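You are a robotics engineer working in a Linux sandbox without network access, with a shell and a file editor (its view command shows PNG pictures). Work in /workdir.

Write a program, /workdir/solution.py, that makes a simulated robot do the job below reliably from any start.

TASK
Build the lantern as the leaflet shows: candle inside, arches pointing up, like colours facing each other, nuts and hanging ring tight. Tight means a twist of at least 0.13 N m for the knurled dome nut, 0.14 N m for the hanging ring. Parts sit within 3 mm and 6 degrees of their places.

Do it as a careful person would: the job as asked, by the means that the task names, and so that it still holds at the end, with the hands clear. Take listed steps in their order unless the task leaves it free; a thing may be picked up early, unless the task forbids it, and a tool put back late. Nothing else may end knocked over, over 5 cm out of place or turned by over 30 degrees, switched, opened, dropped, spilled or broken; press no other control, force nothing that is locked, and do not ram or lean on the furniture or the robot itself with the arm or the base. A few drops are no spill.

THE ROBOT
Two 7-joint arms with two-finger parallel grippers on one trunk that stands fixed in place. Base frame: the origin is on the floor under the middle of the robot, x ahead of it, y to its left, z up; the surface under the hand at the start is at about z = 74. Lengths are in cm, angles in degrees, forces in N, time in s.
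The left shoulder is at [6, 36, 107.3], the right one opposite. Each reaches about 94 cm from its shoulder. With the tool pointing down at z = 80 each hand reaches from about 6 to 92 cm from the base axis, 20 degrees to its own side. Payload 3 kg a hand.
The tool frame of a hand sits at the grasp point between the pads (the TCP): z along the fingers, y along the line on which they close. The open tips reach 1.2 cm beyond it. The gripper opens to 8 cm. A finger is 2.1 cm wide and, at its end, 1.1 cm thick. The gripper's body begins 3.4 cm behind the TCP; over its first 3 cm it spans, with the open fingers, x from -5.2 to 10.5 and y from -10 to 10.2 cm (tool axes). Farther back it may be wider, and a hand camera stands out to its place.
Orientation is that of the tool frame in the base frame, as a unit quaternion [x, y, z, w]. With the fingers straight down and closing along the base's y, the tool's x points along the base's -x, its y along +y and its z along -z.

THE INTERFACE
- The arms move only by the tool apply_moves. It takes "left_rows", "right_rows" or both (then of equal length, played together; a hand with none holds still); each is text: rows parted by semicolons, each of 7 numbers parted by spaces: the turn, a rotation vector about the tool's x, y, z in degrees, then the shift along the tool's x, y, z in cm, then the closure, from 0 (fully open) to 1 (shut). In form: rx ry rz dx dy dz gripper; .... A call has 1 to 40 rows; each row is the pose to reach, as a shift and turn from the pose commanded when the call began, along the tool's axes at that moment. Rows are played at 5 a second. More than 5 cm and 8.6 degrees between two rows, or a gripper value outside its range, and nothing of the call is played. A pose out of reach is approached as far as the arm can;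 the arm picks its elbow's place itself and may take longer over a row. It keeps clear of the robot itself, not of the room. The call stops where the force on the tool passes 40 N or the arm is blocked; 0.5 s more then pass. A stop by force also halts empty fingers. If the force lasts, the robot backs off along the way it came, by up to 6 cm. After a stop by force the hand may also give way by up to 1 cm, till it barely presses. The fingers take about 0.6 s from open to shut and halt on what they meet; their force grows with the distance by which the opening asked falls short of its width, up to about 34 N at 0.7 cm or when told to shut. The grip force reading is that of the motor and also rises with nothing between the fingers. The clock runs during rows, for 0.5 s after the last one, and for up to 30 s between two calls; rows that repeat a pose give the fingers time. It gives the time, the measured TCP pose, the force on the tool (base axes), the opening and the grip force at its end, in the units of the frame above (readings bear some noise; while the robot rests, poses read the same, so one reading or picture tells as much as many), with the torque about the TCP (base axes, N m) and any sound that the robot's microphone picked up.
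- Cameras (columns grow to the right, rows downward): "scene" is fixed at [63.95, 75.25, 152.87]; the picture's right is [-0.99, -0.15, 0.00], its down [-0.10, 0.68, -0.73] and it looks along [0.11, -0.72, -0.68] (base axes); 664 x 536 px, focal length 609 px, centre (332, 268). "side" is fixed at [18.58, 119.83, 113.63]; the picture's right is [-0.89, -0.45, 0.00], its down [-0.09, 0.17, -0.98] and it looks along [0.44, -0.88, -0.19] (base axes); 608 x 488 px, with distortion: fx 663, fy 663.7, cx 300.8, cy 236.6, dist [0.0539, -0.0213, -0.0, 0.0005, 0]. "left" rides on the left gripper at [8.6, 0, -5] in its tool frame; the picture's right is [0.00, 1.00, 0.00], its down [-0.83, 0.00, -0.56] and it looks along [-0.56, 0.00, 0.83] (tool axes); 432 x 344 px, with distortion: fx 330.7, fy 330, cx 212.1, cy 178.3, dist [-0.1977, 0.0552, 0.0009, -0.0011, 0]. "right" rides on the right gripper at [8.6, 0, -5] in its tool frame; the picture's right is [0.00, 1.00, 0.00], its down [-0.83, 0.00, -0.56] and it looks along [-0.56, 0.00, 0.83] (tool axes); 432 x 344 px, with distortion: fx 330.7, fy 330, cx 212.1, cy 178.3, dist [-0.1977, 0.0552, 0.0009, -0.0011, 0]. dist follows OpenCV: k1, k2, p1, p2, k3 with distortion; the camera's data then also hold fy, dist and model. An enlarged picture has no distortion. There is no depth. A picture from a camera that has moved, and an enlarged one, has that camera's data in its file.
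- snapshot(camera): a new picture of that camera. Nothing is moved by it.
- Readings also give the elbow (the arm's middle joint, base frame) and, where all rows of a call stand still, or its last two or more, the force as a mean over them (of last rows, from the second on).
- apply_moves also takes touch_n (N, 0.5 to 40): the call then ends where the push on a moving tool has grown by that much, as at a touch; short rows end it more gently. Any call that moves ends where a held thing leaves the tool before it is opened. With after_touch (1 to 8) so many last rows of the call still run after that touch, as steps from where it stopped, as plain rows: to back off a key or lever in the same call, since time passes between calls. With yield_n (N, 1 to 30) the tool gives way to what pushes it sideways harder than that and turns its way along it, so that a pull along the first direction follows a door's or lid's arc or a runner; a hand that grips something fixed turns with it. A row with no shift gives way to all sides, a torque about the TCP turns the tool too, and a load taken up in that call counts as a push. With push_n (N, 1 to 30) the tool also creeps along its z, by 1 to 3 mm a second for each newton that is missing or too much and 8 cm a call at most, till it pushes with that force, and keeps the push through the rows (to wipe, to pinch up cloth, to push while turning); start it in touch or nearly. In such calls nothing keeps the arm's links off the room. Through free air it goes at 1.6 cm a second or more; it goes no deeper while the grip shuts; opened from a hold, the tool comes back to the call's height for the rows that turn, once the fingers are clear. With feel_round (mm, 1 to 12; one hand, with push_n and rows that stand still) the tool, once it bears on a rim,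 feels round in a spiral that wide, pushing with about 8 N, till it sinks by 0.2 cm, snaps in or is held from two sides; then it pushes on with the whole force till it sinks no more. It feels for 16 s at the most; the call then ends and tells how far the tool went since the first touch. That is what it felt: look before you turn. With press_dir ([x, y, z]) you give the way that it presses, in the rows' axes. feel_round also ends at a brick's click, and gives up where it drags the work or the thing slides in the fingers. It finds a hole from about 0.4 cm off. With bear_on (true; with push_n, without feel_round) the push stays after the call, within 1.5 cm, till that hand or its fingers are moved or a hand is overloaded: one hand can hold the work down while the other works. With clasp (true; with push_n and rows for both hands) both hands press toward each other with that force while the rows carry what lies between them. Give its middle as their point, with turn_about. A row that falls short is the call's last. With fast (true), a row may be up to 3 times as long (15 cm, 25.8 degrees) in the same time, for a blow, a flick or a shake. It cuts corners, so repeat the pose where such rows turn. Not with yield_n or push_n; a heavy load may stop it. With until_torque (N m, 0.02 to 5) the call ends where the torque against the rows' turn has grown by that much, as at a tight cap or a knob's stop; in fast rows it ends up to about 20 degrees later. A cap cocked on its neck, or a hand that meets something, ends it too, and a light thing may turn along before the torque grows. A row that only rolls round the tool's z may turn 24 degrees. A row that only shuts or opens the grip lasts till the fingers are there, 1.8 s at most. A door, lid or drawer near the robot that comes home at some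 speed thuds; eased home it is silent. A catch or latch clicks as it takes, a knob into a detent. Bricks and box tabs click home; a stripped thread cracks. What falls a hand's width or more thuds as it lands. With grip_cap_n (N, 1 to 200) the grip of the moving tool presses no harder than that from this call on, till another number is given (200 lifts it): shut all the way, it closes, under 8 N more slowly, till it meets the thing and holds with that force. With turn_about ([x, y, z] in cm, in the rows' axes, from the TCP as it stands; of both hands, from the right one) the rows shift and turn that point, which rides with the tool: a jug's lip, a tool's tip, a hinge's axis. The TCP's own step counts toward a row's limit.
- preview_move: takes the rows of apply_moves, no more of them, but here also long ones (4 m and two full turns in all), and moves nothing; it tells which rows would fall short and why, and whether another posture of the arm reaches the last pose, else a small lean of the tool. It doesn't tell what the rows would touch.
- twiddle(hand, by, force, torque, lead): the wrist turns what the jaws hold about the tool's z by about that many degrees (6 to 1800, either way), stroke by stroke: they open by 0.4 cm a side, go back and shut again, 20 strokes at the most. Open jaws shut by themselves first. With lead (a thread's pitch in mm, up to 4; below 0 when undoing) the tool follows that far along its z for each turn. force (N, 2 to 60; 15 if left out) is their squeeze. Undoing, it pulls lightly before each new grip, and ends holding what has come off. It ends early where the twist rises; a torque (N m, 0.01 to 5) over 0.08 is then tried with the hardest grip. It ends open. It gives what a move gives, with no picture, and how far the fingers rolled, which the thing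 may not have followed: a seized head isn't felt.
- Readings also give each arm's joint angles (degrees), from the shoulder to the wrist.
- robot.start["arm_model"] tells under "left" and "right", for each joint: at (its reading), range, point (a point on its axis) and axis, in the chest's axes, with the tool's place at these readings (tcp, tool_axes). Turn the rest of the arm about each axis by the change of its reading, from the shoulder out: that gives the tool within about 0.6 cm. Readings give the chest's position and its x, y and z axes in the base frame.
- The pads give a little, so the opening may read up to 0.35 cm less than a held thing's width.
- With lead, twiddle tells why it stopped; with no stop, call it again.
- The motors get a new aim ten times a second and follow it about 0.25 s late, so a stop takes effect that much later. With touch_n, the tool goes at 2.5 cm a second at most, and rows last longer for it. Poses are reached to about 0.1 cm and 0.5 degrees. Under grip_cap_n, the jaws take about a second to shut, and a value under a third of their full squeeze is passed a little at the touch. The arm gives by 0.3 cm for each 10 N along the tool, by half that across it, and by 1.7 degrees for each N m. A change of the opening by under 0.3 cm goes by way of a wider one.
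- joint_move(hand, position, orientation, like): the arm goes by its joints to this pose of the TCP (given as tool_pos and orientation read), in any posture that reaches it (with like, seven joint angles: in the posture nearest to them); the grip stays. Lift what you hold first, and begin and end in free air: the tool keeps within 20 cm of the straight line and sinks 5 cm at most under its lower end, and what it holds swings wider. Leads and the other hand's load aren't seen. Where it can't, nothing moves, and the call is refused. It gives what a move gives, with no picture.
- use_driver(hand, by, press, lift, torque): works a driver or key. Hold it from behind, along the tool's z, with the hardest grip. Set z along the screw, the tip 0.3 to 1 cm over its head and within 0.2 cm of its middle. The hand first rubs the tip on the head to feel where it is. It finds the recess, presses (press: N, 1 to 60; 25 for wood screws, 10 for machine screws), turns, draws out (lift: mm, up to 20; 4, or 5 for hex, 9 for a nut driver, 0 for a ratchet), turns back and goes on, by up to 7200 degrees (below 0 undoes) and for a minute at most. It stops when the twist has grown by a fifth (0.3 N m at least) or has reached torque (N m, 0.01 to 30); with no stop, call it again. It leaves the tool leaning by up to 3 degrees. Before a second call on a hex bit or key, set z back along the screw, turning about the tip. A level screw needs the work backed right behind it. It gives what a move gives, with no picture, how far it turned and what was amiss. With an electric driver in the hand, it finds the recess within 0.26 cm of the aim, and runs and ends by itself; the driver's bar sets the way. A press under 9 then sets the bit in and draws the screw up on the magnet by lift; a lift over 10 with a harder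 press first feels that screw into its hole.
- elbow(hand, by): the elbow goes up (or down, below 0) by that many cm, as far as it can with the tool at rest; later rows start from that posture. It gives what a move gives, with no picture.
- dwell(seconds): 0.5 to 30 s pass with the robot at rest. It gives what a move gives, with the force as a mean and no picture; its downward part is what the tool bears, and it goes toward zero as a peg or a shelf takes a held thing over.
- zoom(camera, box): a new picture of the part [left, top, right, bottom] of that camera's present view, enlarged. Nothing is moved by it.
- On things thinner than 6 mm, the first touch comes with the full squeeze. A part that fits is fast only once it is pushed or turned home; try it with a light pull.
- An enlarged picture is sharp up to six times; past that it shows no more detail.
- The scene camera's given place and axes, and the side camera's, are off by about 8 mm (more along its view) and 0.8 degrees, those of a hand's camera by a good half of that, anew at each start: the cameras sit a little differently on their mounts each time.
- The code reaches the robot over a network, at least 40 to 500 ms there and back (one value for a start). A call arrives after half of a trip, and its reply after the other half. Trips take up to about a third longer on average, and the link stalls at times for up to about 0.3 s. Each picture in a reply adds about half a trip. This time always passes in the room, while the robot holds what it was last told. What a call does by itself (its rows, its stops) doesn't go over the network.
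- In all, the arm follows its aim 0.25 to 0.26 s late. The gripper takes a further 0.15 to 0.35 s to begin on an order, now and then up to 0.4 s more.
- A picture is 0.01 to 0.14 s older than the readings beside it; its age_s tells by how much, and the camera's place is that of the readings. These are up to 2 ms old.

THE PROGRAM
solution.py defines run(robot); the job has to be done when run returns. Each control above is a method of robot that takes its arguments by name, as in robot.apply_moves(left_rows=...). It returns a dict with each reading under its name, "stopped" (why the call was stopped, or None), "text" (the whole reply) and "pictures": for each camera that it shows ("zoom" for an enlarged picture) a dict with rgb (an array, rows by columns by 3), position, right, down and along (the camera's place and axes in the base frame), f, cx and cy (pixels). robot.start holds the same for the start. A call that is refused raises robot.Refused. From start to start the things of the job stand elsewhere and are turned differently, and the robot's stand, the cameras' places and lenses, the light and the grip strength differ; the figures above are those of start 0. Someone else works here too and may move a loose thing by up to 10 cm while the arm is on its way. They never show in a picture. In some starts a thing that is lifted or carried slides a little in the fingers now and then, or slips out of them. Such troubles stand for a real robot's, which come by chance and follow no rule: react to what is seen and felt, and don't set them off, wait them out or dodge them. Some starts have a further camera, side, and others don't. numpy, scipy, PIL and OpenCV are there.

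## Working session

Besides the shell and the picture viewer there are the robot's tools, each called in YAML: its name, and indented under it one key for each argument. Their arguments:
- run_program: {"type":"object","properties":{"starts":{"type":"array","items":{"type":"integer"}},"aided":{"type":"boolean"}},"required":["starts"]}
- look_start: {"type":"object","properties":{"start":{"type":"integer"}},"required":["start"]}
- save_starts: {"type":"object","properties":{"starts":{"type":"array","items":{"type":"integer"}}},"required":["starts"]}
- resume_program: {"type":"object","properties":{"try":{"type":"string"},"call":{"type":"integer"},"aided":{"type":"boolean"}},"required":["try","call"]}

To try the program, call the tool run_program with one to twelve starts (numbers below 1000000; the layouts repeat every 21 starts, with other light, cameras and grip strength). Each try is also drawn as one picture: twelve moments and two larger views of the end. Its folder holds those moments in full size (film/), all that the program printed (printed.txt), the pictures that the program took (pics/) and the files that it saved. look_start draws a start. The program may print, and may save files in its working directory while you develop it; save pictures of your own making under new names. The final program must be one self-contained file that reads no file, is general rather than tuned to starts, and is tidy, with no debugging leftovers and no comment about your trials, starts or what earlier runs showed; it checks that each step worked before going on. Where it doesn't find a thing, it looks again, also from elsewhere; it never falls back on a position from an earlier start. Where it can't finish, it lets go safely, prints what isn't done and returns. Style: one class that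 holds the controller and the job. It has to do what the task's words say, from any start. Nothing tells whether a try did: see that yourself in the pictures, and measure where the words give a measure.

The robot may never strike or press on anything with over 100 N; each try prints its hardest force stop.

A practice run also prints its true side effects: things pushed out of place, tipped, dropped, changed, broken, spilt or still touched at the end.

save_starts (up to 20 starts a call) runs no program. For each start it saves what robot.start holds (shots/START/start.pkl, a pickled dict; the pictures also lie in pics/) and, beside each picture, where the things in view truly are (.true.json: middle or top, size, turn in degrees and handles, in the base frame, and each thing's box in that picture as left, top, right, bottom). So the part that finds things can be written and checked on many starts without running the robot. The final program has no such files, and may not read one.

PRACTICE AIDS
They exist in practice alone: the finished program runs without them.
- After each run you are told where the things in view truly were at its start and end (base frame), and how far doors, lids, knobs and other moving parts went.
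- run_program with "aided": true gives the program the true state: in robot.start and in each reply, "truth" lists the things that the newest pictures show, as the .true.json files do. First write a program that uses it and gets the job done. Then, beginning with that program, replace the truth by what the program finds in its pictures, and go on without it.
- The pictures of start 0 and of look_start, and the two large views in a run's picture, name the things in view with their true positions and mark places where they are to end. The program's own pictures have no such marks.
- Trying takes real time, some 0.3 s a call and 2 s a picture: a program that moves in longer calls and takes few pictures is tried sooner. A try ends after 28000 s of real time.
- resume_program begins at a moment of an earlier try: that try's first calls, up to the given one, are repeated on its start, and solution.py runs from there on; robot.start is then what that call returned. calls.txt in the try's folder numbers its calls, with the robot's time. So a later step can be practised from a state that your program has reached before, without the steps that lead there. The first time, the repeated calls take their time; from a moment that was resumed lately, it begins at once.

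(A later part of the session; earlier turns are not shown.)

```bash
cd /workdir; ls; wc -l src/*.py; cat src/a_space.py src/b_shapes.py
```

```text
c1.py
c2.py
c3.py
core.py
data
dev1.py
found.pkl
geo.py
lib0.py
lib1.py
m1.py
m2.py
m3.py
m4.py
mont.py
mounts.pkl
p1.py
pics
rect.py
runs
shots
solution.py
src
start0
t1.py
t2.py
t3.py
t4.py
t5.py
t6.py
t7.py
v
vt.py
x0.pkl
   75 src/a_space.py
  158 src/b_shapes.py
  136 src/c_sight.py
   75 src/d_find.py
  115 src/e_room.py
  127 src/f_motion.py
  185 src/g_look.py
  227 src/h_handle.py
 1098 total
"""Builds the lantern with two arms, guided by their hand cameras and by touch.

Lengths are in cm, angles in degrees. A pose is [x, y, z, yaw, lean x, lean y]: a turn about
the vertical and then a lean that swings the lower end towards (lean x, lean y). A hand's pose
is that of its grasp point, a thing's pose that of the middle of its foot.
"""
from itertools import product
from types import SimpleNamespace

import cv2
import numpy as np
from numpy.linalg import inv, norm
from scipy.ndimage import gaussian_filter1d
from scipy.optimize import least_squares
from scipy.spatial.transform import Rotation

TABLE = 74.0
SIDE = {"left": 1, "right": -1}
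DOWN = np.diag([-1.0, 1.0, -1.0])  # the tool's axes at yaw 0 without lean


# ---------------------------------------------------------------- poses

def along(yaw):
    return np.array([np.cos(np.radians(yaw)), np.sin(np.radians(yaw))])


def heading(vector):
    return float(np.degrees(np.arctan2(vector[1], vector[0])))


def wrap(angle, period=360):
    return (angle + period / 2) % period - period / 2


def make_pose(xy, z, yaw=0.0, lean=(0.0, 0.0)):
    return np.array([xy[0], xy[1], z, yaw, lean[0], lean[1]], float)


def at_height(pose, z):
    return make_pose(pose, z, pose[3], pose[4:])


def attitude(pose):
    c, s = along(pose[3])
    tilt = cv2.Rodrigues(np.radians([pose[5], -pose[4], 0.0]))[0]
    return tilt @ [[c, -s, 0], [s, c, 0], [0, 0, 1]]


def frame(pose):
    matrix = np.eye(4)
    matrix[:3, :3], matrix[:3, 3] = attitude(pose), pose[:3]
    return matrix


def pose_of(matrix, yaw_near):
    down = -matrix[:3, 2]
    lean = np.degrees(np.arccos(np.clip(-down[2], -1, 1))) * along(heading(down))
    yaw = heading(attitude(make_pose((0, 0), 0, 0, lean)).T @ matrix[:3, 0])
    return make_pose(matrix[:2, 3], matrix[2, 3], yaw_near + wrap(yaw - yaw_near), lean)


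def compose(outer, inner):
    """The pose that `inner`, given relative to `outer`, has in the room."""
    return pose_of(frame(outer) @ frame(inner), outer[3] + inner[3])


def relative(outer, pose):
    return pose_of(inv(frame(outer)) @ frame(pose), pose[3] - outer[3])


def invert(pose):
    return relative(pose, np.zeros(6))


# ---------------------------------------------------------------- the things
# A thing has a kind, a pose and parts: things that sit on it, with poses relative to it.
# Its solids are rows of [x, y, half length, half width, rounding, bottom, top].
# Its outline is an array of [point, tangent] pairs on the edges that show from a given eye.

PLATE, PILLAR, ROD_TIP, STUD_TIP = 1.6, 10.5, 13.3, 17.1  # heights in the lantern
RODS = [np.array(xy) for xy in ((4.2, 4.2), (-4.2, 4.2), (-4.2, -4.2), (4.2, -4.2))]
PEGS = (-7.8, -2.6, 2.6, 7.8)
SLOTS = (-7.2, -2.4, 2.4, 7.2)


def kind_of(solids, period=0, core=None, width=None, grip=None, squeeze=200):
    """period: the turn after which it looks the same, 0 if round. core: radius and height of a
    disc that it covers. width, grip, squeeze: across the fingers, their height on it, their force."""
    return SimpleNamespace(solids=np.array(solids, float), period=period, core=core,
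                           width=width, grip=grip, squeeze=squeeze)


KINDS = {
    "base": kind_of([[0, 0, 5.76, 5.76, 0, 0, PLATE]]
                    + [[*rod, 0, 0, 0.22, 0, ROD_TIP] for rod in RODS], 90, (4.0, PLATE)),
    "roof": kind_of([[0, 0, 5.57, 5.57, 0, 0, 0.3], [0, 0, 0, 0, 2.9, 0, 2.6],
                     [0, 0, 0, 0, 1.2, 0, 5.0]], 90, (4.0, 0.3), 2.4, 3.9),
    "pillar board": kind_of([[0, 0, 11.0, 3.05, 0, 0, 1.4]]
                            + [[x, 0, 0, 0, 0.25, 0, 11.0] for x in PEGS], 180, (2.0, 1.4)),
    "panel rack": kind_of([[0, 0, 4.35, 9.55, 0, 0, 0.8], [0, 0, 4.35, 8.3, 0, 0, 3.0]],
                          180, (3.0, 0.8)),
    "cup": kind_of([[0, 0, 0, 0, 2.1, 0, 2.05]], 0, (1.2, 2.0), 4.2, 2.65, 14),
    "candle": kind_of([[0, 0, 0, 0, 1.35, 0, 5.0]], 0, (0.8, 4.5), 2.7, 4.7, 16),
    "ring": kind_of([[0, 0, 0.7, 0, 1.08, 0, 4.6]], 180, (0.2, 1.2), 0.56, 3.5),
    "nut": kind_of([[0, 0, 0, 0, 0.9, 0, 2.0]], 0, (0.3, 1.2), 1.8, 1.45),
    "pillar": kind_of([[0, 0, 0.9, 0.9, 0, 0, PILLAR]], 90, None, 1.8, 9.6),
    "panel": kind_of([[0, 0, 3.65, 0.15, 0, 0, 10.4]], 180, None, 0.3, 9.7),
    "rod": kind_of([[0, 0, 0, 0, 0.22, 0, ROD_TIP]], 0, None, 0.43, 11.3),
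}


def thing_of(kind, pose=np.zeros(6), parts=()):
    return SimpleNamespace(kind=kind, pose=pose, parts=list(parts), red=None)


def solids(thing):
    rows = [KINDS[thing.kind].solids]
    for part in thing.parts:
        own = solids(part) + [*part.pose[:2], 0, 0, 0, part.pose[2], part.pose[2]]
        rows.append(own[:, [0, 1, 3, 2, 4, 5, 6]] if abs(wrap(part.pose[3], 180)) > 45 else own)
    return np.vstack(rows)


def extent(thing):
    first = KINDS[thing.kind].solids[0]
    return norm(first[2:4]) + first[4]


def line(start, end, count):
    way = np.subtract(end, start)
    edges = np.empty((count, 2, 3))
    edges[:, 0] = start + way * (np.arange(count)[:, None] + 0.5) / count
    edges[:, 1] = way / norm(way)
    return edges


def arc(centre, radius, count, middle=0.0, half=180.0):
    c, s = along(middle + half * ((2 * np.arange(count) + 1) / count - 1))
    return np.stack([centre + radius * np.c_[c, s, 0 * c], np.c_[-s, c, 0 * c]], 1)


def flanks(xy, radius, low, high, eye, count):
    """The two sides of an upright cylinder, unless it is seen from nearly straight above."""
    offset = eye[:2] - xy
    if norm(offset) < radius + 0.1 * (eye[2] - high):
        return np.zeros((0, 2, 3))
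    half = np.degrees(np.arccos(min(1.0, radius / norm(offset))))
    feet = [xy + radius * along(heading(offset) + side * half) for side in (1, -1)]
    return np.vstack([line([*foot, low], [*foot, high], count) for foot in feet])


def oblong(half_x, half_y, z, count, corner):
    x, y = half_x - corner, half_y - corner
    return np.vstack([line([s * half_x, -y, z], [s * half_x, y, z], count) for s in (1, -1)]
                     + [line([-x, s * half_y, z], [x, s * half_y, z], count) for s in (1, -1)])


def placed(edges, pose):
    edges = edges @ attitude(pose).T
    edges[:, 0] += pose[:3]
    return edges


def fourfold(edges):
    return np.vstack([placed(edges, make_pose((0, 0), 0, 90 * k)) for k in range(4)])


PILLAR_TOP = fourfold(np.vstack(
    [line([0.9, 0.3 * s, PILLAR], [0.9, 0.8 * s, PILLAR], 4) for s in (1, -1)]
    + [line([0.55, 0.215 * s, PILLAR], [0.85, 0.215 * s, PILLAR], 2) for s in (1, -1)]
    + [line([0.495, -0.15, PILLAR], [0.495, 0.15, PILLAR], 2)]))
PILLAR_SIDES = fourfold(np.vstack(
    [line([0.9, y, 0.3], [0.9, y, PILLAR - 0.3], 12) for y in (0.9, 0.215, -0.215)]
    + [line([0.9, 0.3 * s, 0], [0.9, 0.8 * s, 0], 7) for s in (1, -1)]))
PANEL_TOP = np.vstack([line([-3.5, 0.15 * s, 10.4], [3.5, 0.15 * s, 10.4], 14) for s in (1, -1)]
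                      + [line([3.65 * s, -0.08, 10.4], [3.65 * s, 0.08, 10.4], 4) for s in (1, -1)])
PANEL_ENDS = np.vstack([line([x, y, 0.5], [x, y, 10.1], 20)
                        for x, y in product((3.65, -3.65), (0.15, -0.15))]
                       + [line([x, -0.08, 0.05], [x, 0.08, 0.05], 6) for x in (3.6, -3.6)])


def own_edges(kind, eye, whole):
    """The edges of a kind; without `whole` just those that show where it stands among others."""
    near, middle = heading(eye), np.zeros(2)
    if kind == "base":
        return ([oblong(5.76, 5.76, PLATE, 24, 1.0), arc([0, 0, 2.0], 2.25, 16)]
                + [flanks(rod, 0.216, 4.0, 12.0, eye, 9) for rod in RODS]
                + [flanks(rod, 0.216, 12.5, 13.1, eye, 3) for rod in RODS])
    if kind == "roof":
        return [oblong(5.57, 5.57, 0.3, 24, 0.8), fourfold(arc([*RODS[0], 0.3], 0.305, 10 * whole))]
    if kind == "pillar board":
        return [oblong(11.0, 3.05, 1.4, 45, 0.2)]
    if kind == "panel rack":
        return [oblong(4.35, 9.55, 0.8, 24, 0.2)]
    if kind == "cup":
        return [arc([0, 0, 2.05], 2.1, 48), arc([0, 0, 0.05], 1.82, 20 * whole, near, 60)]
    if kind == "candle":
        return [arc([0, 0, 4.55], 1.35, 32), flanks(middle, 1.35, 2.2, 4.3, eye, 8),
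                arc([0, 0, 0.03], 1.35, 20 * whole, near, 60)]
    if kind == "pillar":
        return [PILLAR_TOP, PILLAR_SIDES][:1 + whole]
    if kind == "panel":
        return [PANEL_TOP, PANEL_ENDS][:1 + whole]
    if kind == "nut":
        return [arc([0, 0, 1.15], 0.88, 24), flanks(middle, 0.88, 0.1, 1.0, eye, 6),
                arc([0, 0, 0.03], 0.88, 14 * whole, near, 55)]
    c, s = along(np.linspace(-40, 220, 22))  # the ring: both outlines of its hoop, and its foot
    points, tangents = np.c_[1.49 * c, 0 * c, 2.81 + 1.49 * s], np.c_[-s, 0 * c, c]
    normals = np.cross(tangents, points - eye)
    normals *= 0.28 / norm(normals, axis=1, keepdims=True)
    return [np.stack([points + side * normals, tangents], 1) for side in (1, -1)] + [
        arc([0, 0, 0.05], 1.08, 14, near, 80)]


def unhidden(points, eye, rows):
    """Which points none of the box-shaped solids hides from the eye."""
    rows = rows[rows[:, 4] == 0]
    low = np.c_[rows[:, :2] - rows[:, 2:4], rows[:, 5]] + 0.06
    high = np.c_[rows[:, :2] + rows[:, 2:4], rows[:, 6]] - 0.06
    shares = (np.stack([low, high])[:, None] - points[:, None]) / (eye - points + 1e-9)[:, None]
    enter, leave = shares.min(0).max(2), shares.max(0).min(2)
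    return ~((enter < leave) & (leave > 0)).any(1)


def outline(thing, eye, whole=False):
    edges = own_edges(thing.kind, eye, whole)
    edges += [placed(np.vstack(own_edges(part.kind, eye, False)), part.pose)
              for part in thing.parts if part.kind in ("pillar", "panel", "roof")]
    edges = np.vstack(edges)
    return edges[unhidden(edges[:, 0], eye, solids(thing))]
```

```bash
cd /workdir; cat src/c_sight.py src/d_find.py
```

```text
# ---------------------------------------------------------------- finding things in pictures
# A view holds a picture and its camera. A mount is the error of a hand camera's given place:
# a shift and a turn in its own axes, and a change of height.

def camera_of(view, mount=None):
    mount = view.mount if mount is None else mount
    eye = view.eye + view.axes @ mount[:3] + [0, 0, mount[6]]
    return eye, view.axes @ cv2.Rodrigues(np.radians(mount[3:6]))[0]


def project(view, points, mount=None):
    eye, axes = camera_of(view, mount)
    local = (points - eye) @ axes
    return local[..., :2] / np.maximum(local[..., 2:], 1.0) * view.f + view.centre


def in_picture(view, pixels):
    return ((pixels > 3) & (pixels < np.array(view.rgb.shape[1::-1]) - 4)).all(-1)


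def sample(image, pixels):
    pixels = pixels.astype(np.float32)
    return cv2.remap(image, pixels[..., 0], pixels[..., 1], cv2.INTER_LINEAR,
                     borderMode=cv2.BORDER_REPLICATE)


def pixels_per_cm(view, point):
    return view.f / norm(point[:3] - view.eye)


def seen_outline(view, thing, pose):
    return outline(thing, attitude(pose).T @ (camera_of(view)[0] - pose[:3]), view.whole)


def grid(xs, ys, z):
    return np.stack(np.meshgrid(xs, ys, [z], indexing="ij"), -1).reshape(-1, 3)


def edge_field(view, blur):
    """Per pixel the gradient's direction, doubled and at most 1 long, and a 1 for being there."""
    if blur not in view.fields:
        smooth = cv2.GaussianBlur(view.rgb, (0, 0), blur)
        gradient = cv2.Sobel(smooth, -1, 1, 0) + 1j * cv2.Sobel(smooth, -1, 0, 1)
        field = (gradient ** 2).sum(2) / ((abs(gradient) ** 2).sum(2) + (110 / (blur + 1)) ** 2)
        view.fields[blur] = np.dstack([field.real, field.imag, np.ones(field.shape)]).astype("f4")
    return view.fields[blur]


def scan(views, thing, places, yaws, step):
    """How well the pictures' edges suit a thing at each of the places; and its best yaw there."""
    middle = places.mean(0)
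    total, count = np.zeros((2, len(yaws), len(places)))
    for view in views:
        field = edge_field(view, max(0.5, round(1.2 * step * pixels_per_cm(view, middle)) / 2))
        eye, axes = camera_of(view)
        shifts = ((places - middle) @ axes).astype("f4").T[:, :, None]
        for k, yaw in enumerate(yaws):
            pose = make_pose(middle, middle[2], yaw)
            points, tangents = placed(seen_outline(view, thing, pose), pose).transpose(1, 0, 2)
            way = (project(view, points + 0.01 * tangents) - project(view, points)) @ [1, 1j]
            across = -way / (way.conj() + 1e-12)
            x, y, z = shifts + ((points - eye) @ axes).astype("f4").T[:, None]
            scale, (cx, cy) = float(view.f) / np.maximum(z, 1), view.centre.astype("f4")
            values = cv2.remap(field, x * scale + cx, y * scale + cy, cv2.INTER_LINEAR)
            total[k] += values[..., 0] @ across.real + values[..., 1] @ across.imag
            count[k] += values[..., 2].sum(1)
    scores = total / np.maximum(count, 0.7 * len(points))
    return scores.max(0), np.asarray(yaws)[scores.argmax(0)]


def trace(view, edges, reach, mount=None):
    """Looks across each edge for the picture's own: where it is, its normal, whether found."""
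    pixels = project(view, edges[:, 0], mount)
    way = project(view, edges[:, 0] + 0.01 * edges[:, 1], mount) - pixels
    way /= norm(way, axis=1, keepdims=True) + 1e-12
    normal = way[:, ::-1] * [-1, 1]
    steps = np.arange(-reach - 2, reach + 2.01, 0.5)
    across = pixels[:, None] + steps[:, None] * normal[:, None]
    profile = np.mean([sample(view.rgb, across + k * way[:, None]) for k in range(-2, 3)], 0)
    slope = norm(gaussian_filter1d(profile, 1.4, axis=1, order=1), axis=2)
    peaks = (slope >= np.roll(slope, 1, 1)) & (slope >= np.roll(slope, -1, 1)) & (abs(steps) <= reach)
    weight = slope * peaks * np.exp(-0.5 * (steps / reach) ** 2)
    best = np.clip(weight.argmax(1), 1, len(steps) - 2)
    before, top, after = (slope[np.arange(len(best)), best + k] for k in (-1, 0, 1))
    shift = steps[best] + 0.25 * (before - after) / np.minimum(before - 2 * top + after, -1e-6)
    found = (weight.max(1) > 1.2) & in_picture(view, pixels)
    return pixels + shift[:, None] * normal, normal, found


def fit(views, thing, guess, spread, reach=0.25, calibrate=False):
    """Moves the outline onto the pictures' edges. `spread` is how far each value of the pose may
    be off. Gives the pose, the share of the outline that was found, and the camera's mount."""
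    mount_spread = np.array([0.5, 0.5, 0.5, 0.5, 0.5, 0.5, 0.1]) * calibrate
    spread = np.r_[spread, mount_spread]
    free = spread > 0
    prior = np.r_[guess, views[0].mount]
    state = prior.copy()

    def misfit(values):
        state[free] = prior[free] + values * spread[free]
        errors = []
        for view, edges, (pixels, normal, found) in matches:
            seen = project(view, placed(edges, state[:6])[:, 0], state[6:] if calibrate else None)
            errors.append(((seen - pixels) * normal).sum(1)[found])
        return np.concatenate(errors + [0.3 * values])

    values = np.zeros(free.sum())
    for share in (1.0, 0.7, 0.45, 0.3, 0.2, 0.1):
        matches = []
        for view in views:
            edges = seen_outline(view, thing, state[:6])
            pixels = max(2.0, round(share * reach * pixels_per_cm(view, state)))
            matches.append((view, edges, trace(view, placed(edges, state[:6]), pixels,
                                               state[6:] if calibrate else None)))
        values = least_squares(misfit, values, loss="cauchy", f_scale=max(pixels / 6, 0.35)).x
        errors = misfit(values)[:-len(values)]
    shown = sum(in_picture(view, project(view, placed(edges, state[:6])[:, 0])).sum()
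                for view, edges, _ in matches)
    tolerance = max(1.0, 0.025 * pixels_per_cm(views[0], state))
    return state[:6], (abs(errors) < tolerance).sum() / max(shown, 0.5 * len(edges)), state[6:]


def search(views, thing, pose, radius, turn):
    """Looks for a thing round a pose. Gives the pose found and the share of its outline seen."""
    for step in (0.3, 0.08):
        steps = np.arange(-radius, radius + step, step)
        places = pose[:3] + grid(steps, steps, 0)
        pitch = min(turn, 45 * step / extent(thing))
        yaws = pose[3] + (np.arange(-turn, turn + pitch, pitch) if turn else np.zeros(1))
        scores, best_yaws = scan(views, thing, places, yaws, step)
        best = scores.argmax()
        pose = make_pose(places[best], pose[2], best_yaws[best])
        radius, turn = 0.4, min(turn, 1.5 * pitch)
    return fit(views, thing, pose, [1, 1, 0, 10 * bool(turn), 0, 0], 0.15)[:2]


def against_table(view):
    """How much warmer and how much brighter than the table each pixel is."""
    pixels = project(view, grid(np.arange(58, 90), np.arange(-45, 45), TABLE))
    table = np.median(sample(view.rgb, pixels[None, in_picture(view, pixels)])[0], 0)
    ratio = np.log((cv2.GaussianBlur(view.rgb, (0, 0), 0.7) + 8) / (table + 8))
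    return ratio[..., 0] - ratio[..., 2], ratio.mean(2)


def leaflet_blocks(views):
    """The leaflet's sloping stand as a flight of blocks, from the large pale patch at the back."""
    places = grid(np.arange(80, 106, 0.5), np.arange(-60, 70, 3.0), TABLE)
    covered = np.zeros(len(places), bool)
    for view in views:
        pale = (against_table(view)[1] > 0.45) & (view.rgb.min(2) > 0.65 * view.rgb.max(2))
        mask = np.zeros(pale.shape, np.uint8)
        for patch in cv2.findContours(pale.astype(np.uint8), cv2.RETR_EXTERNAL,
                                      cv2.CHAIN_APPROX_SIMPLE)[0]:
            if patch[:, 0, 1].min() == 0 and cv2.contourArea(patch) > 100:
                cv2.fillConvexPoly(mask, cv2.convexHull(patch), 1)
        pixels = project(view, places)
        covered |= (sample(mask, pixels[None])[0] > 0) & in_picture(view, pixels)
    rows = [[places[covered & (places[:, 1] == y), 0].min() + back + 10, y, 0, 10.3, 1.7, 0,
             TABLE + 1.5 * back + 4] for y in set(places[covered, 1]) for back in range(0, 18, 3)]
    return np.array(rows).reshape(-1, 7)


def unexplained(view, blocks):
    """The pixels that show neither the bare table nor one of the blocks."""
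    warmth, brightness = against_table(view)
    mask = ((warmth > 0.3) | (brightness > 0.55)).astype(np.uint8)
    mask = cv2.morphologyEx(mask, cv2.MORPH_CLOSE, np.ones((3, 3), np.uint8))
    for x, y, yaw, half_x, half_y, rounding, top in blocks:
        rim = along(np.arange(22.5, 360, 45)).T
        rim = np.sign(rim) * [half_x, half_y] + rim * (rounding + 0.4)
        corners = np.vstack([np.c_[rim, np.full(8, z)] for z in (TABLE, top)])
        pixels = project(view, corners @ attitude(make_pose((0, 0), 0, yaw)).T + [x, y, 0])
        cv2.fillConvexPoly(mask, cv2.convexHull(np.rint(pixels).astype(np.int32)), 0)
    return mask


def find(views, thing, count, taken):
    """The likeliest poses of such a thing on the table, outside the blocks in `taken`."""
    shape = KINDS[thing.kind]
    radius, height = shape.core
    step = 0.4 if radius >= 2 else 0.2
    places = grid(np.arange(55, 98, step), np.arange(-55, 60, step), TABLE)
    covered, alone = np.zeros((2, len(places)))
    for view in views:
        mask, scale = unexplained(view, taken), pixels_per_cm(view, np.append(view.eye[:2], TABLE))
        span = np.arange(-int(scale * extent(thing)) - 12, int(scale * extent(thing)) + 13) / scale
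        round_it = (abs(np.hypot(span, span[:, None]) - extent(thing) - 0.9) < 0.5).astype("f4")
        crowded = cv2.filter2D(mask.astype("f4"), -1, round_it / round_it.sum())
        pixels = project(view, places + [0, 0, height])
        inside = in_picture(view, pixels)
        at = tuple(pixels[inside, ::-1].astype(int).T)
        hit = cv2.distanceTransform(mask, cv2.DIST_L2, 5)[at] > radius * scale
        covered[inside] += hit
        alone[inside] += hit * (1 - crowded[at])
    alone = (alone / np.maximum(covered, 1))[covered > 0]
    places = places[covered > 0]
    yaws = np.arange(0, shape.period, min(15, 30 / extent(thing))) if shape.period else [0]
    patches = np.unique(places[:, :2] // 20, axis=0, return_inverse=True)[1].ravel()
    scores, best_yaws = np.zeros((2, len(places)))
    for patch in set(patches):
        part = patches == patch
        scores[part], best_yaws[part] = scan(views, thing, places[part], yaws, step)
    scores *= alone ** (3 if thing.kind == "nut" else 0.7)  # the ring's foot looks like a nut
    results = []
    while len(results) < count and scores.max(initial=0) > 0.2:
        best = scores.argmax()
        results.append((scores[best], make_pose(places[best], TABLE, best_yaws[best])))
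        scores[norm(places - places[best], axis=1) < extent(thing) + 1.2] = 0
    return results
```

```bash
cd /workdir; cat src/e_room.py src/f_motion.py
```

```text
# ---------------------------------------------------------------- room and reach for the arms
# Blocks are the solids as they stand in the room: [x, y, yaw, half length, half width,
# rounding, top]. Hand and wrist are balls of [x, y, z, radius], the hand's in the tool's axes.

HAND = np.array([[0, -5.3, -8, 5.3], [0, 5.3, -8, 4.8], [0, 0, -8, 4.2], [0, -2.5, -7.6, 4.3],
                 [0, 2.5, -7.6, 4.3], [0, 8.4, -5.2, 1.9], [0, -8.4, -5.2, 1.9], [0, 0, -6, 2.7],
                 [0, 8.4, -9, 2.5], [-4, 0, -6, 1.9], [-4, 0, -8.5, 1.9], [9, 0, -7, 2.7],
                 [5.5, 0, -9.5, 1.8], [0, 0, -13, 5.5], [0, 0, -18, 5.2], [0, 0, -23, 5.5]])
FINGER = np.array([[0.5, 0.55, 0.65, 0.55], [-0.5, 0.55, 0.65, 0.55], [0, 0.6, -0.4, 1.0],
                   [0, 1.3, -2.3, 1.3]])
FULL_STRETCH = 71.2  # of upper arm and forearm, with a little in hand


def blocks_of(thing, pose=None):
    pose = thing.pose if pose is None else pose
    rows = solids(thing)
    xy = pose[:2] + rows[:, :2] @ attitude(pose)[:2, :2].T
    return np.c_[xy, np.full(len(rows), pose[3]), rows[:, 2:5], pose[2] + rows[:, 6]]


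def post(xy, radius, height):
    return np.array([[xy[0], xy[1], 0, 0, 0, radius, TABLE + height]])


def gaps(points, blocks):
    """How far each point lies beside each block, seen from above."""
    c, s = along(blocks[:, 2])
    x, y = points[:, :1] - blocks[:, 0], points[:, 1:2] - blocks[:, 1]
    return np.hypot(np.maximum(abs(c * x + s * y) - blocks[:, 3], 0),
                    np.maximum(abs(c * y - s * x) - blocks[:, 4], 0)) - blocks[:, 5]


def distances(points, blocks):
    beside, above = gaps(points, blocks), points[:, 2:3] - blocks[:, 6]
    return np.hypot(np.maximum(beside, 0), np.maximum(above, 0)).min(1, initial=99)


def shoulder(hand):
    return np.array([6, 36 * SIDE[hand], 107.3])


def azimuth(hand, point):
    return heading(point[:2] - shoulder(hand)[:2])


def wrist(hand, pose):
    """Where the forearm ends, as seen from the shoulder."""
    up = attitude(pose)[:, 2]
    way = pose[:3] + 20.7 * up - shoulder(hand)
    across = way - (way @ up) * up
    return way - 8.8 * across / norm(across)


def roll_room(hand, pose):
    """How far the last joint is from the nearer of its stops."""
    return 164 - abs(SIDE[hand] * (pose[3] - azimuth(hand, pose)) + 45)


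def reachable(hand, pose):
    return norm(wrist(hand, pose)) < FULL_STRETCH and roll_room(hand, pose) > 22


def arm_balls(hand, pose, jaw):
    fingers = FINGER + [0, jaw / 2, 0, 0]
    balls = np.vstack([fingers, fingers * [1, -1, 1, 1], HAND])
    balls[:, :3] = pose[:3] + balls[:, :3] @ (attitude(pose) @ DOWN).T
    way = wrist(hand, pose)
    inward = np.append(along(heading(way) - 90 * SIDE[hand]), 0)
    bend = np.arccos(np.clip((way @ way + 39.3 ** 2 - 32.7 ** 2) / (2 * 39.3 * norm(way)), -1, 1))
    rise = np.arcsin(-way[2] / norm(way)) + bend
    back = np.append(-np.cos(rise) * along(heading(way)), np.sin(rise))
    arm = [[*(shoulder(hand) + way + a * back + b * inward), 5.6]
           for a, b in ((0, 0), (0, 4), (0, 8), (6, 3), (6, 7), (12, 5), (18, 2), (25, 0))]
    return np.vstack([balls, arm])


def clearance(hand, pose, jaw, blocks):
    """The room round the arm at a pose, and so also on its way straight down to it.
    The room beside the fingers counts double."""
    balls = arm_balls(hand, pose, jaw)
    room = distances(balls, blocks) - balls[:, 3]
    fingers = 2 * len(FINGER)
    return min(2 * room[:fingers].min(), room[fingers:].min(),
               (balls[fingers:, 2] - balls[fingers:, 3]).min() - TABLE)


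def opening(kind):
    return {"ring": 4.8, "roof": 4.6, "cup": 5.8}.get(kind, KINDS[kind].width + 1.6)


def grasps(kind, pose, hands, blocks, leans):
    """The free ways to grip a thing, the best first, each as (cost, hand, pose of the tool)."""
    shape = KINDS[kind]
    turns = {"pillar": range(0, 360, 90), "panel": (0, 180), "ring": (0, 180),
             "roof": range(0, 360, 45)}.get(kind, range(0, 360, 15))
    blocks = blocks[gaps(pose[None], blocks)[0] < 40]
    options = []
    for hand, turn, lean in product(hands, turns, leans):
        slacks = (0, 20, -20, 90, 70, 110) if kind == "ring" and lean else (0,)
        for slack, sign in product(slacks, (1, -1) if lean else (1,)):
            middle = azimuth(hand, pose) - 45 * SIDE[hand]
            yaw = middle + wrap(pose[3] + turn + slack - middle)
            c, s = along(lean)
            height = max(shape.grip - 0.4 * (slack > 45), 0.22 + 1.2 * c + 1.05 * s)
            tool = make_pose(pose, pose[2] + height, yaw, sign * lean * along(yaw))
            if not (reachable(hand, tool) and reachable(hand, at_height(tool, TABLE + 25))):
                continue
            room = clearance(hand, tool, opening(kind), blocks)
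            if room > 0.8:
                cost = (lean / 6 + abs(slack) / 40 - min(room, 2.5) - roll_room(hand, tool) / 200
                        + max(0, norm(wrist(hand, tool)) - 68) / 2)
                options.append((cost, hand, tool))
    return sorted(options, key=lambda option: option[0])


# ---------------------------------------------------------------- the controller and the job

CAMERA, SIGHT = np.array([8.6, 0, -5]), np.array([-0.5615, 0, 0.8275])  # in the tool's axes
LEANS = (0, 8, 16, 24, 32, 40, 46)
LOOSE = ("cup", "candle", "nut", "ring", "roof")
FITTER = {"pillar": ["right"], "panel": ["left"], "nut": ["right"]}  # else either hand


class LanternBuilder:
    """Any step that goes wrong raises RuntimeError; `insist` then looks round and tries again."""

    def __init__(self, robot):
        self.robot = robot
        self.now = dict(robot.start)
        self.aim = {hand: self.measured(hand) for hand in SIDE}
        self.jaw = {hand: 8.0 for hand in SIDE}
        self.mount = {hand: np.zeros(7) for hand in SIDE}
        self.leaflet = np.zeros((0, 7))
        self.base = thing_of("base")
        self.holder = {
            "pillar": thing_of("pillar board", parts=self.full_holder("pillar")),
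            "panel": thing_of("panel rack", parts=self.full_holder("panel"))}
        self.loose = []  # the things that stand on the bare table
        self.left_over = {"cup": 1, "candle": 1, "nut": 4, "ring": 1, "roof": 1}
        self.held = None  # the thing in a hand; its pose is relative to the tool
        self.hand = "left"  # the hand at work
        self.red_tint = None

    @staticmethod
    def full_holder(kind):
        if kind == "pillar":
            return [thing_of(kind, make_pose((x, 0), 1.4)) for x in PEGS]
        return [thing_of(kind, make_pose((0, y), 0.8)) for y in SLOTS]

    # ------------------------------------------------------------ moving

    def measured(self, hand=None):
        hand = hand or self.hand
        matrix = np.eye(4)
        matrix[:3, 3] = self.now[hand + "_tool_pos"]
        matrix[:3, :3] = Rotation.from_quat(self.now[hand + "_orientation"]).as_matrix() @ DOWN
        roll = SIDE[hand] * self.now[hand + "_joint angles"][6]
        return pose_of(matrix, azimuth(hand, matrix[:3, 3]) + roll)

    def play(self, steps, **options):
        """Plays (pose, opening) steps. Tells whether the hand got through them unstopped."""
        hand, start = self.hand, self.aim[self.hand]
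        axes = attitude(start) @ DOWN
        rows = [[*Rotation.from_matrix(axes.T @ attitude(pose) @ DOWN).as_rotvec(degrees=True),
                 *(axes.T @ (pose[:3] - start[:3])), 1 - jaw / 8] for pose, jaw in steps]
        text = "; ".join(" ".join("%.4f" % value for value in row) for row in rows)
        self.now.update(self.robot.apply_moves(**{hand + "_rows": text}, **options))
        through = not self.now["stopped"] and "out of reach" not in self.now["text"]
        self.jaw[hand] = steps[-1][1]
        self.aim[hand] = steps[-1][0].copy() if through and "push_n" not in options else self.measured()
        if self.held and self.jaw[hand] == 0 and not self.gripping(self.held.kind):
            kind, self.held = self.held.kind, None
            raise RuntimeError("the %s slipped out of the fingers" % kind)
        return through

    def move(self, *poses, jaw=None, step=4.5, rest=0, **options):
        jaw = self.jaw[self.hand] if jaw is None else jaw
        path = [self.aim[self.hand]]
        for end in poses:
            start = path[-1]
            count = max(1, norm(end[:3] - start[:3]) / step, norm(end[3:] - start[3:]) / 8)
            path += list(np.linspace(start, end, int(np.ceil(count)) + 1)[1:])
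        steps = [(pose, jaw) for pose in path[1:] + path[-1:] * rest]
        size = 40 if np.ptp([pose[3] for pose in path]) < 170 else 20
        return all(self.play(steps[k:k + size], **options) for k in range(0, len(steps), size))

    def lower(self, z, step=0.5, touch=4):
        """Goes straight down to a height. Tells whether it got there without touching."""
        return self.move(at_height(self.aim[self.hand], z), step=step, touch_n=touch)

    def set_jaw(self, jaw, squeeze=200):
        self.play([(self.aim[self.hand], jaw)] * 2, grip_cap_n=squeeze)

    def gripping(self, kind):
        least = 0.12 if kind in ("panel", "rod", "ring") else 0.7 * KINDS[kind].width
        return least < self.now[self.hand + "_width"] < opening(kind) - 0.7

    def safe_height(self, *poses):
        """A height of the tool at which hand and load pass over everything."""
        tallest = blocks_of(self.base)[:, 6].max(initial=TABLE + ROD_TIP)
        hang = -self.held.pose[2] + 0.3 if self.held else 0
        for pose in poses:
            balls = arm_balls(self.hand, pose, 0)
            hang = max(hang, pose[2] - (balls[:, 2] - balls[:, 3]).min())
        return tallest + hang + 1.3

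    def rise(self):
        start = self.aim[self.hand]
        if start[2] < self.safe_height(start) - 0.1:
            if not self.move(at_height(start, self.safe_height(start)), step=3):
                raise RuntimeError("the hand was stopped on its way up")

    def travel(self, pose, jaw=None):
        """Goes up, across, and down to a pose in free air."""
        start = self.aim[self.hand]
        height = self.safe_height(start, pose)
        path = [at_height(end, height) for end in (start, pose) if end[2] < height - 0.1]
        if not self.move(*path, pose, jaw=jaw, rest=3):
            raise RuntimeError("the hand was stopped on its way")

    def use(self, hand):
        """Makes a hand the one at work, once the other is out of its way."""
        if hand != self.hand:
            self.park()
            self.hand = hand

    def park(self):
        self.travel(make_pose((50, 42 * SIDE[self.hand]), 108), jaw=8)

    def settle(self, pose):
        """Takes out what the arm misses a pose by, as seen at the foot of what it holds."""
        foot = self.held.pose if self.held else np.zeros(6)
        for turn in range(5):
            actual = self.measured()
            miss = (compose(pose, foot) - compose(actual, foot))[:3]
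            askew = norm(pose[3:] - actual[3:]) > 0.5 and turn < 2
            if norm(miss[:2]) < 0.03 and abs(miss[2]) < 0.08 and not askew:
                break
            self.aim[self.hand] = actual if askew else pose - np.r_[miss, 0, 0, 0]
            self.move(pose, rest=1)
        self.aim[self.hand] = pose.copy()
```

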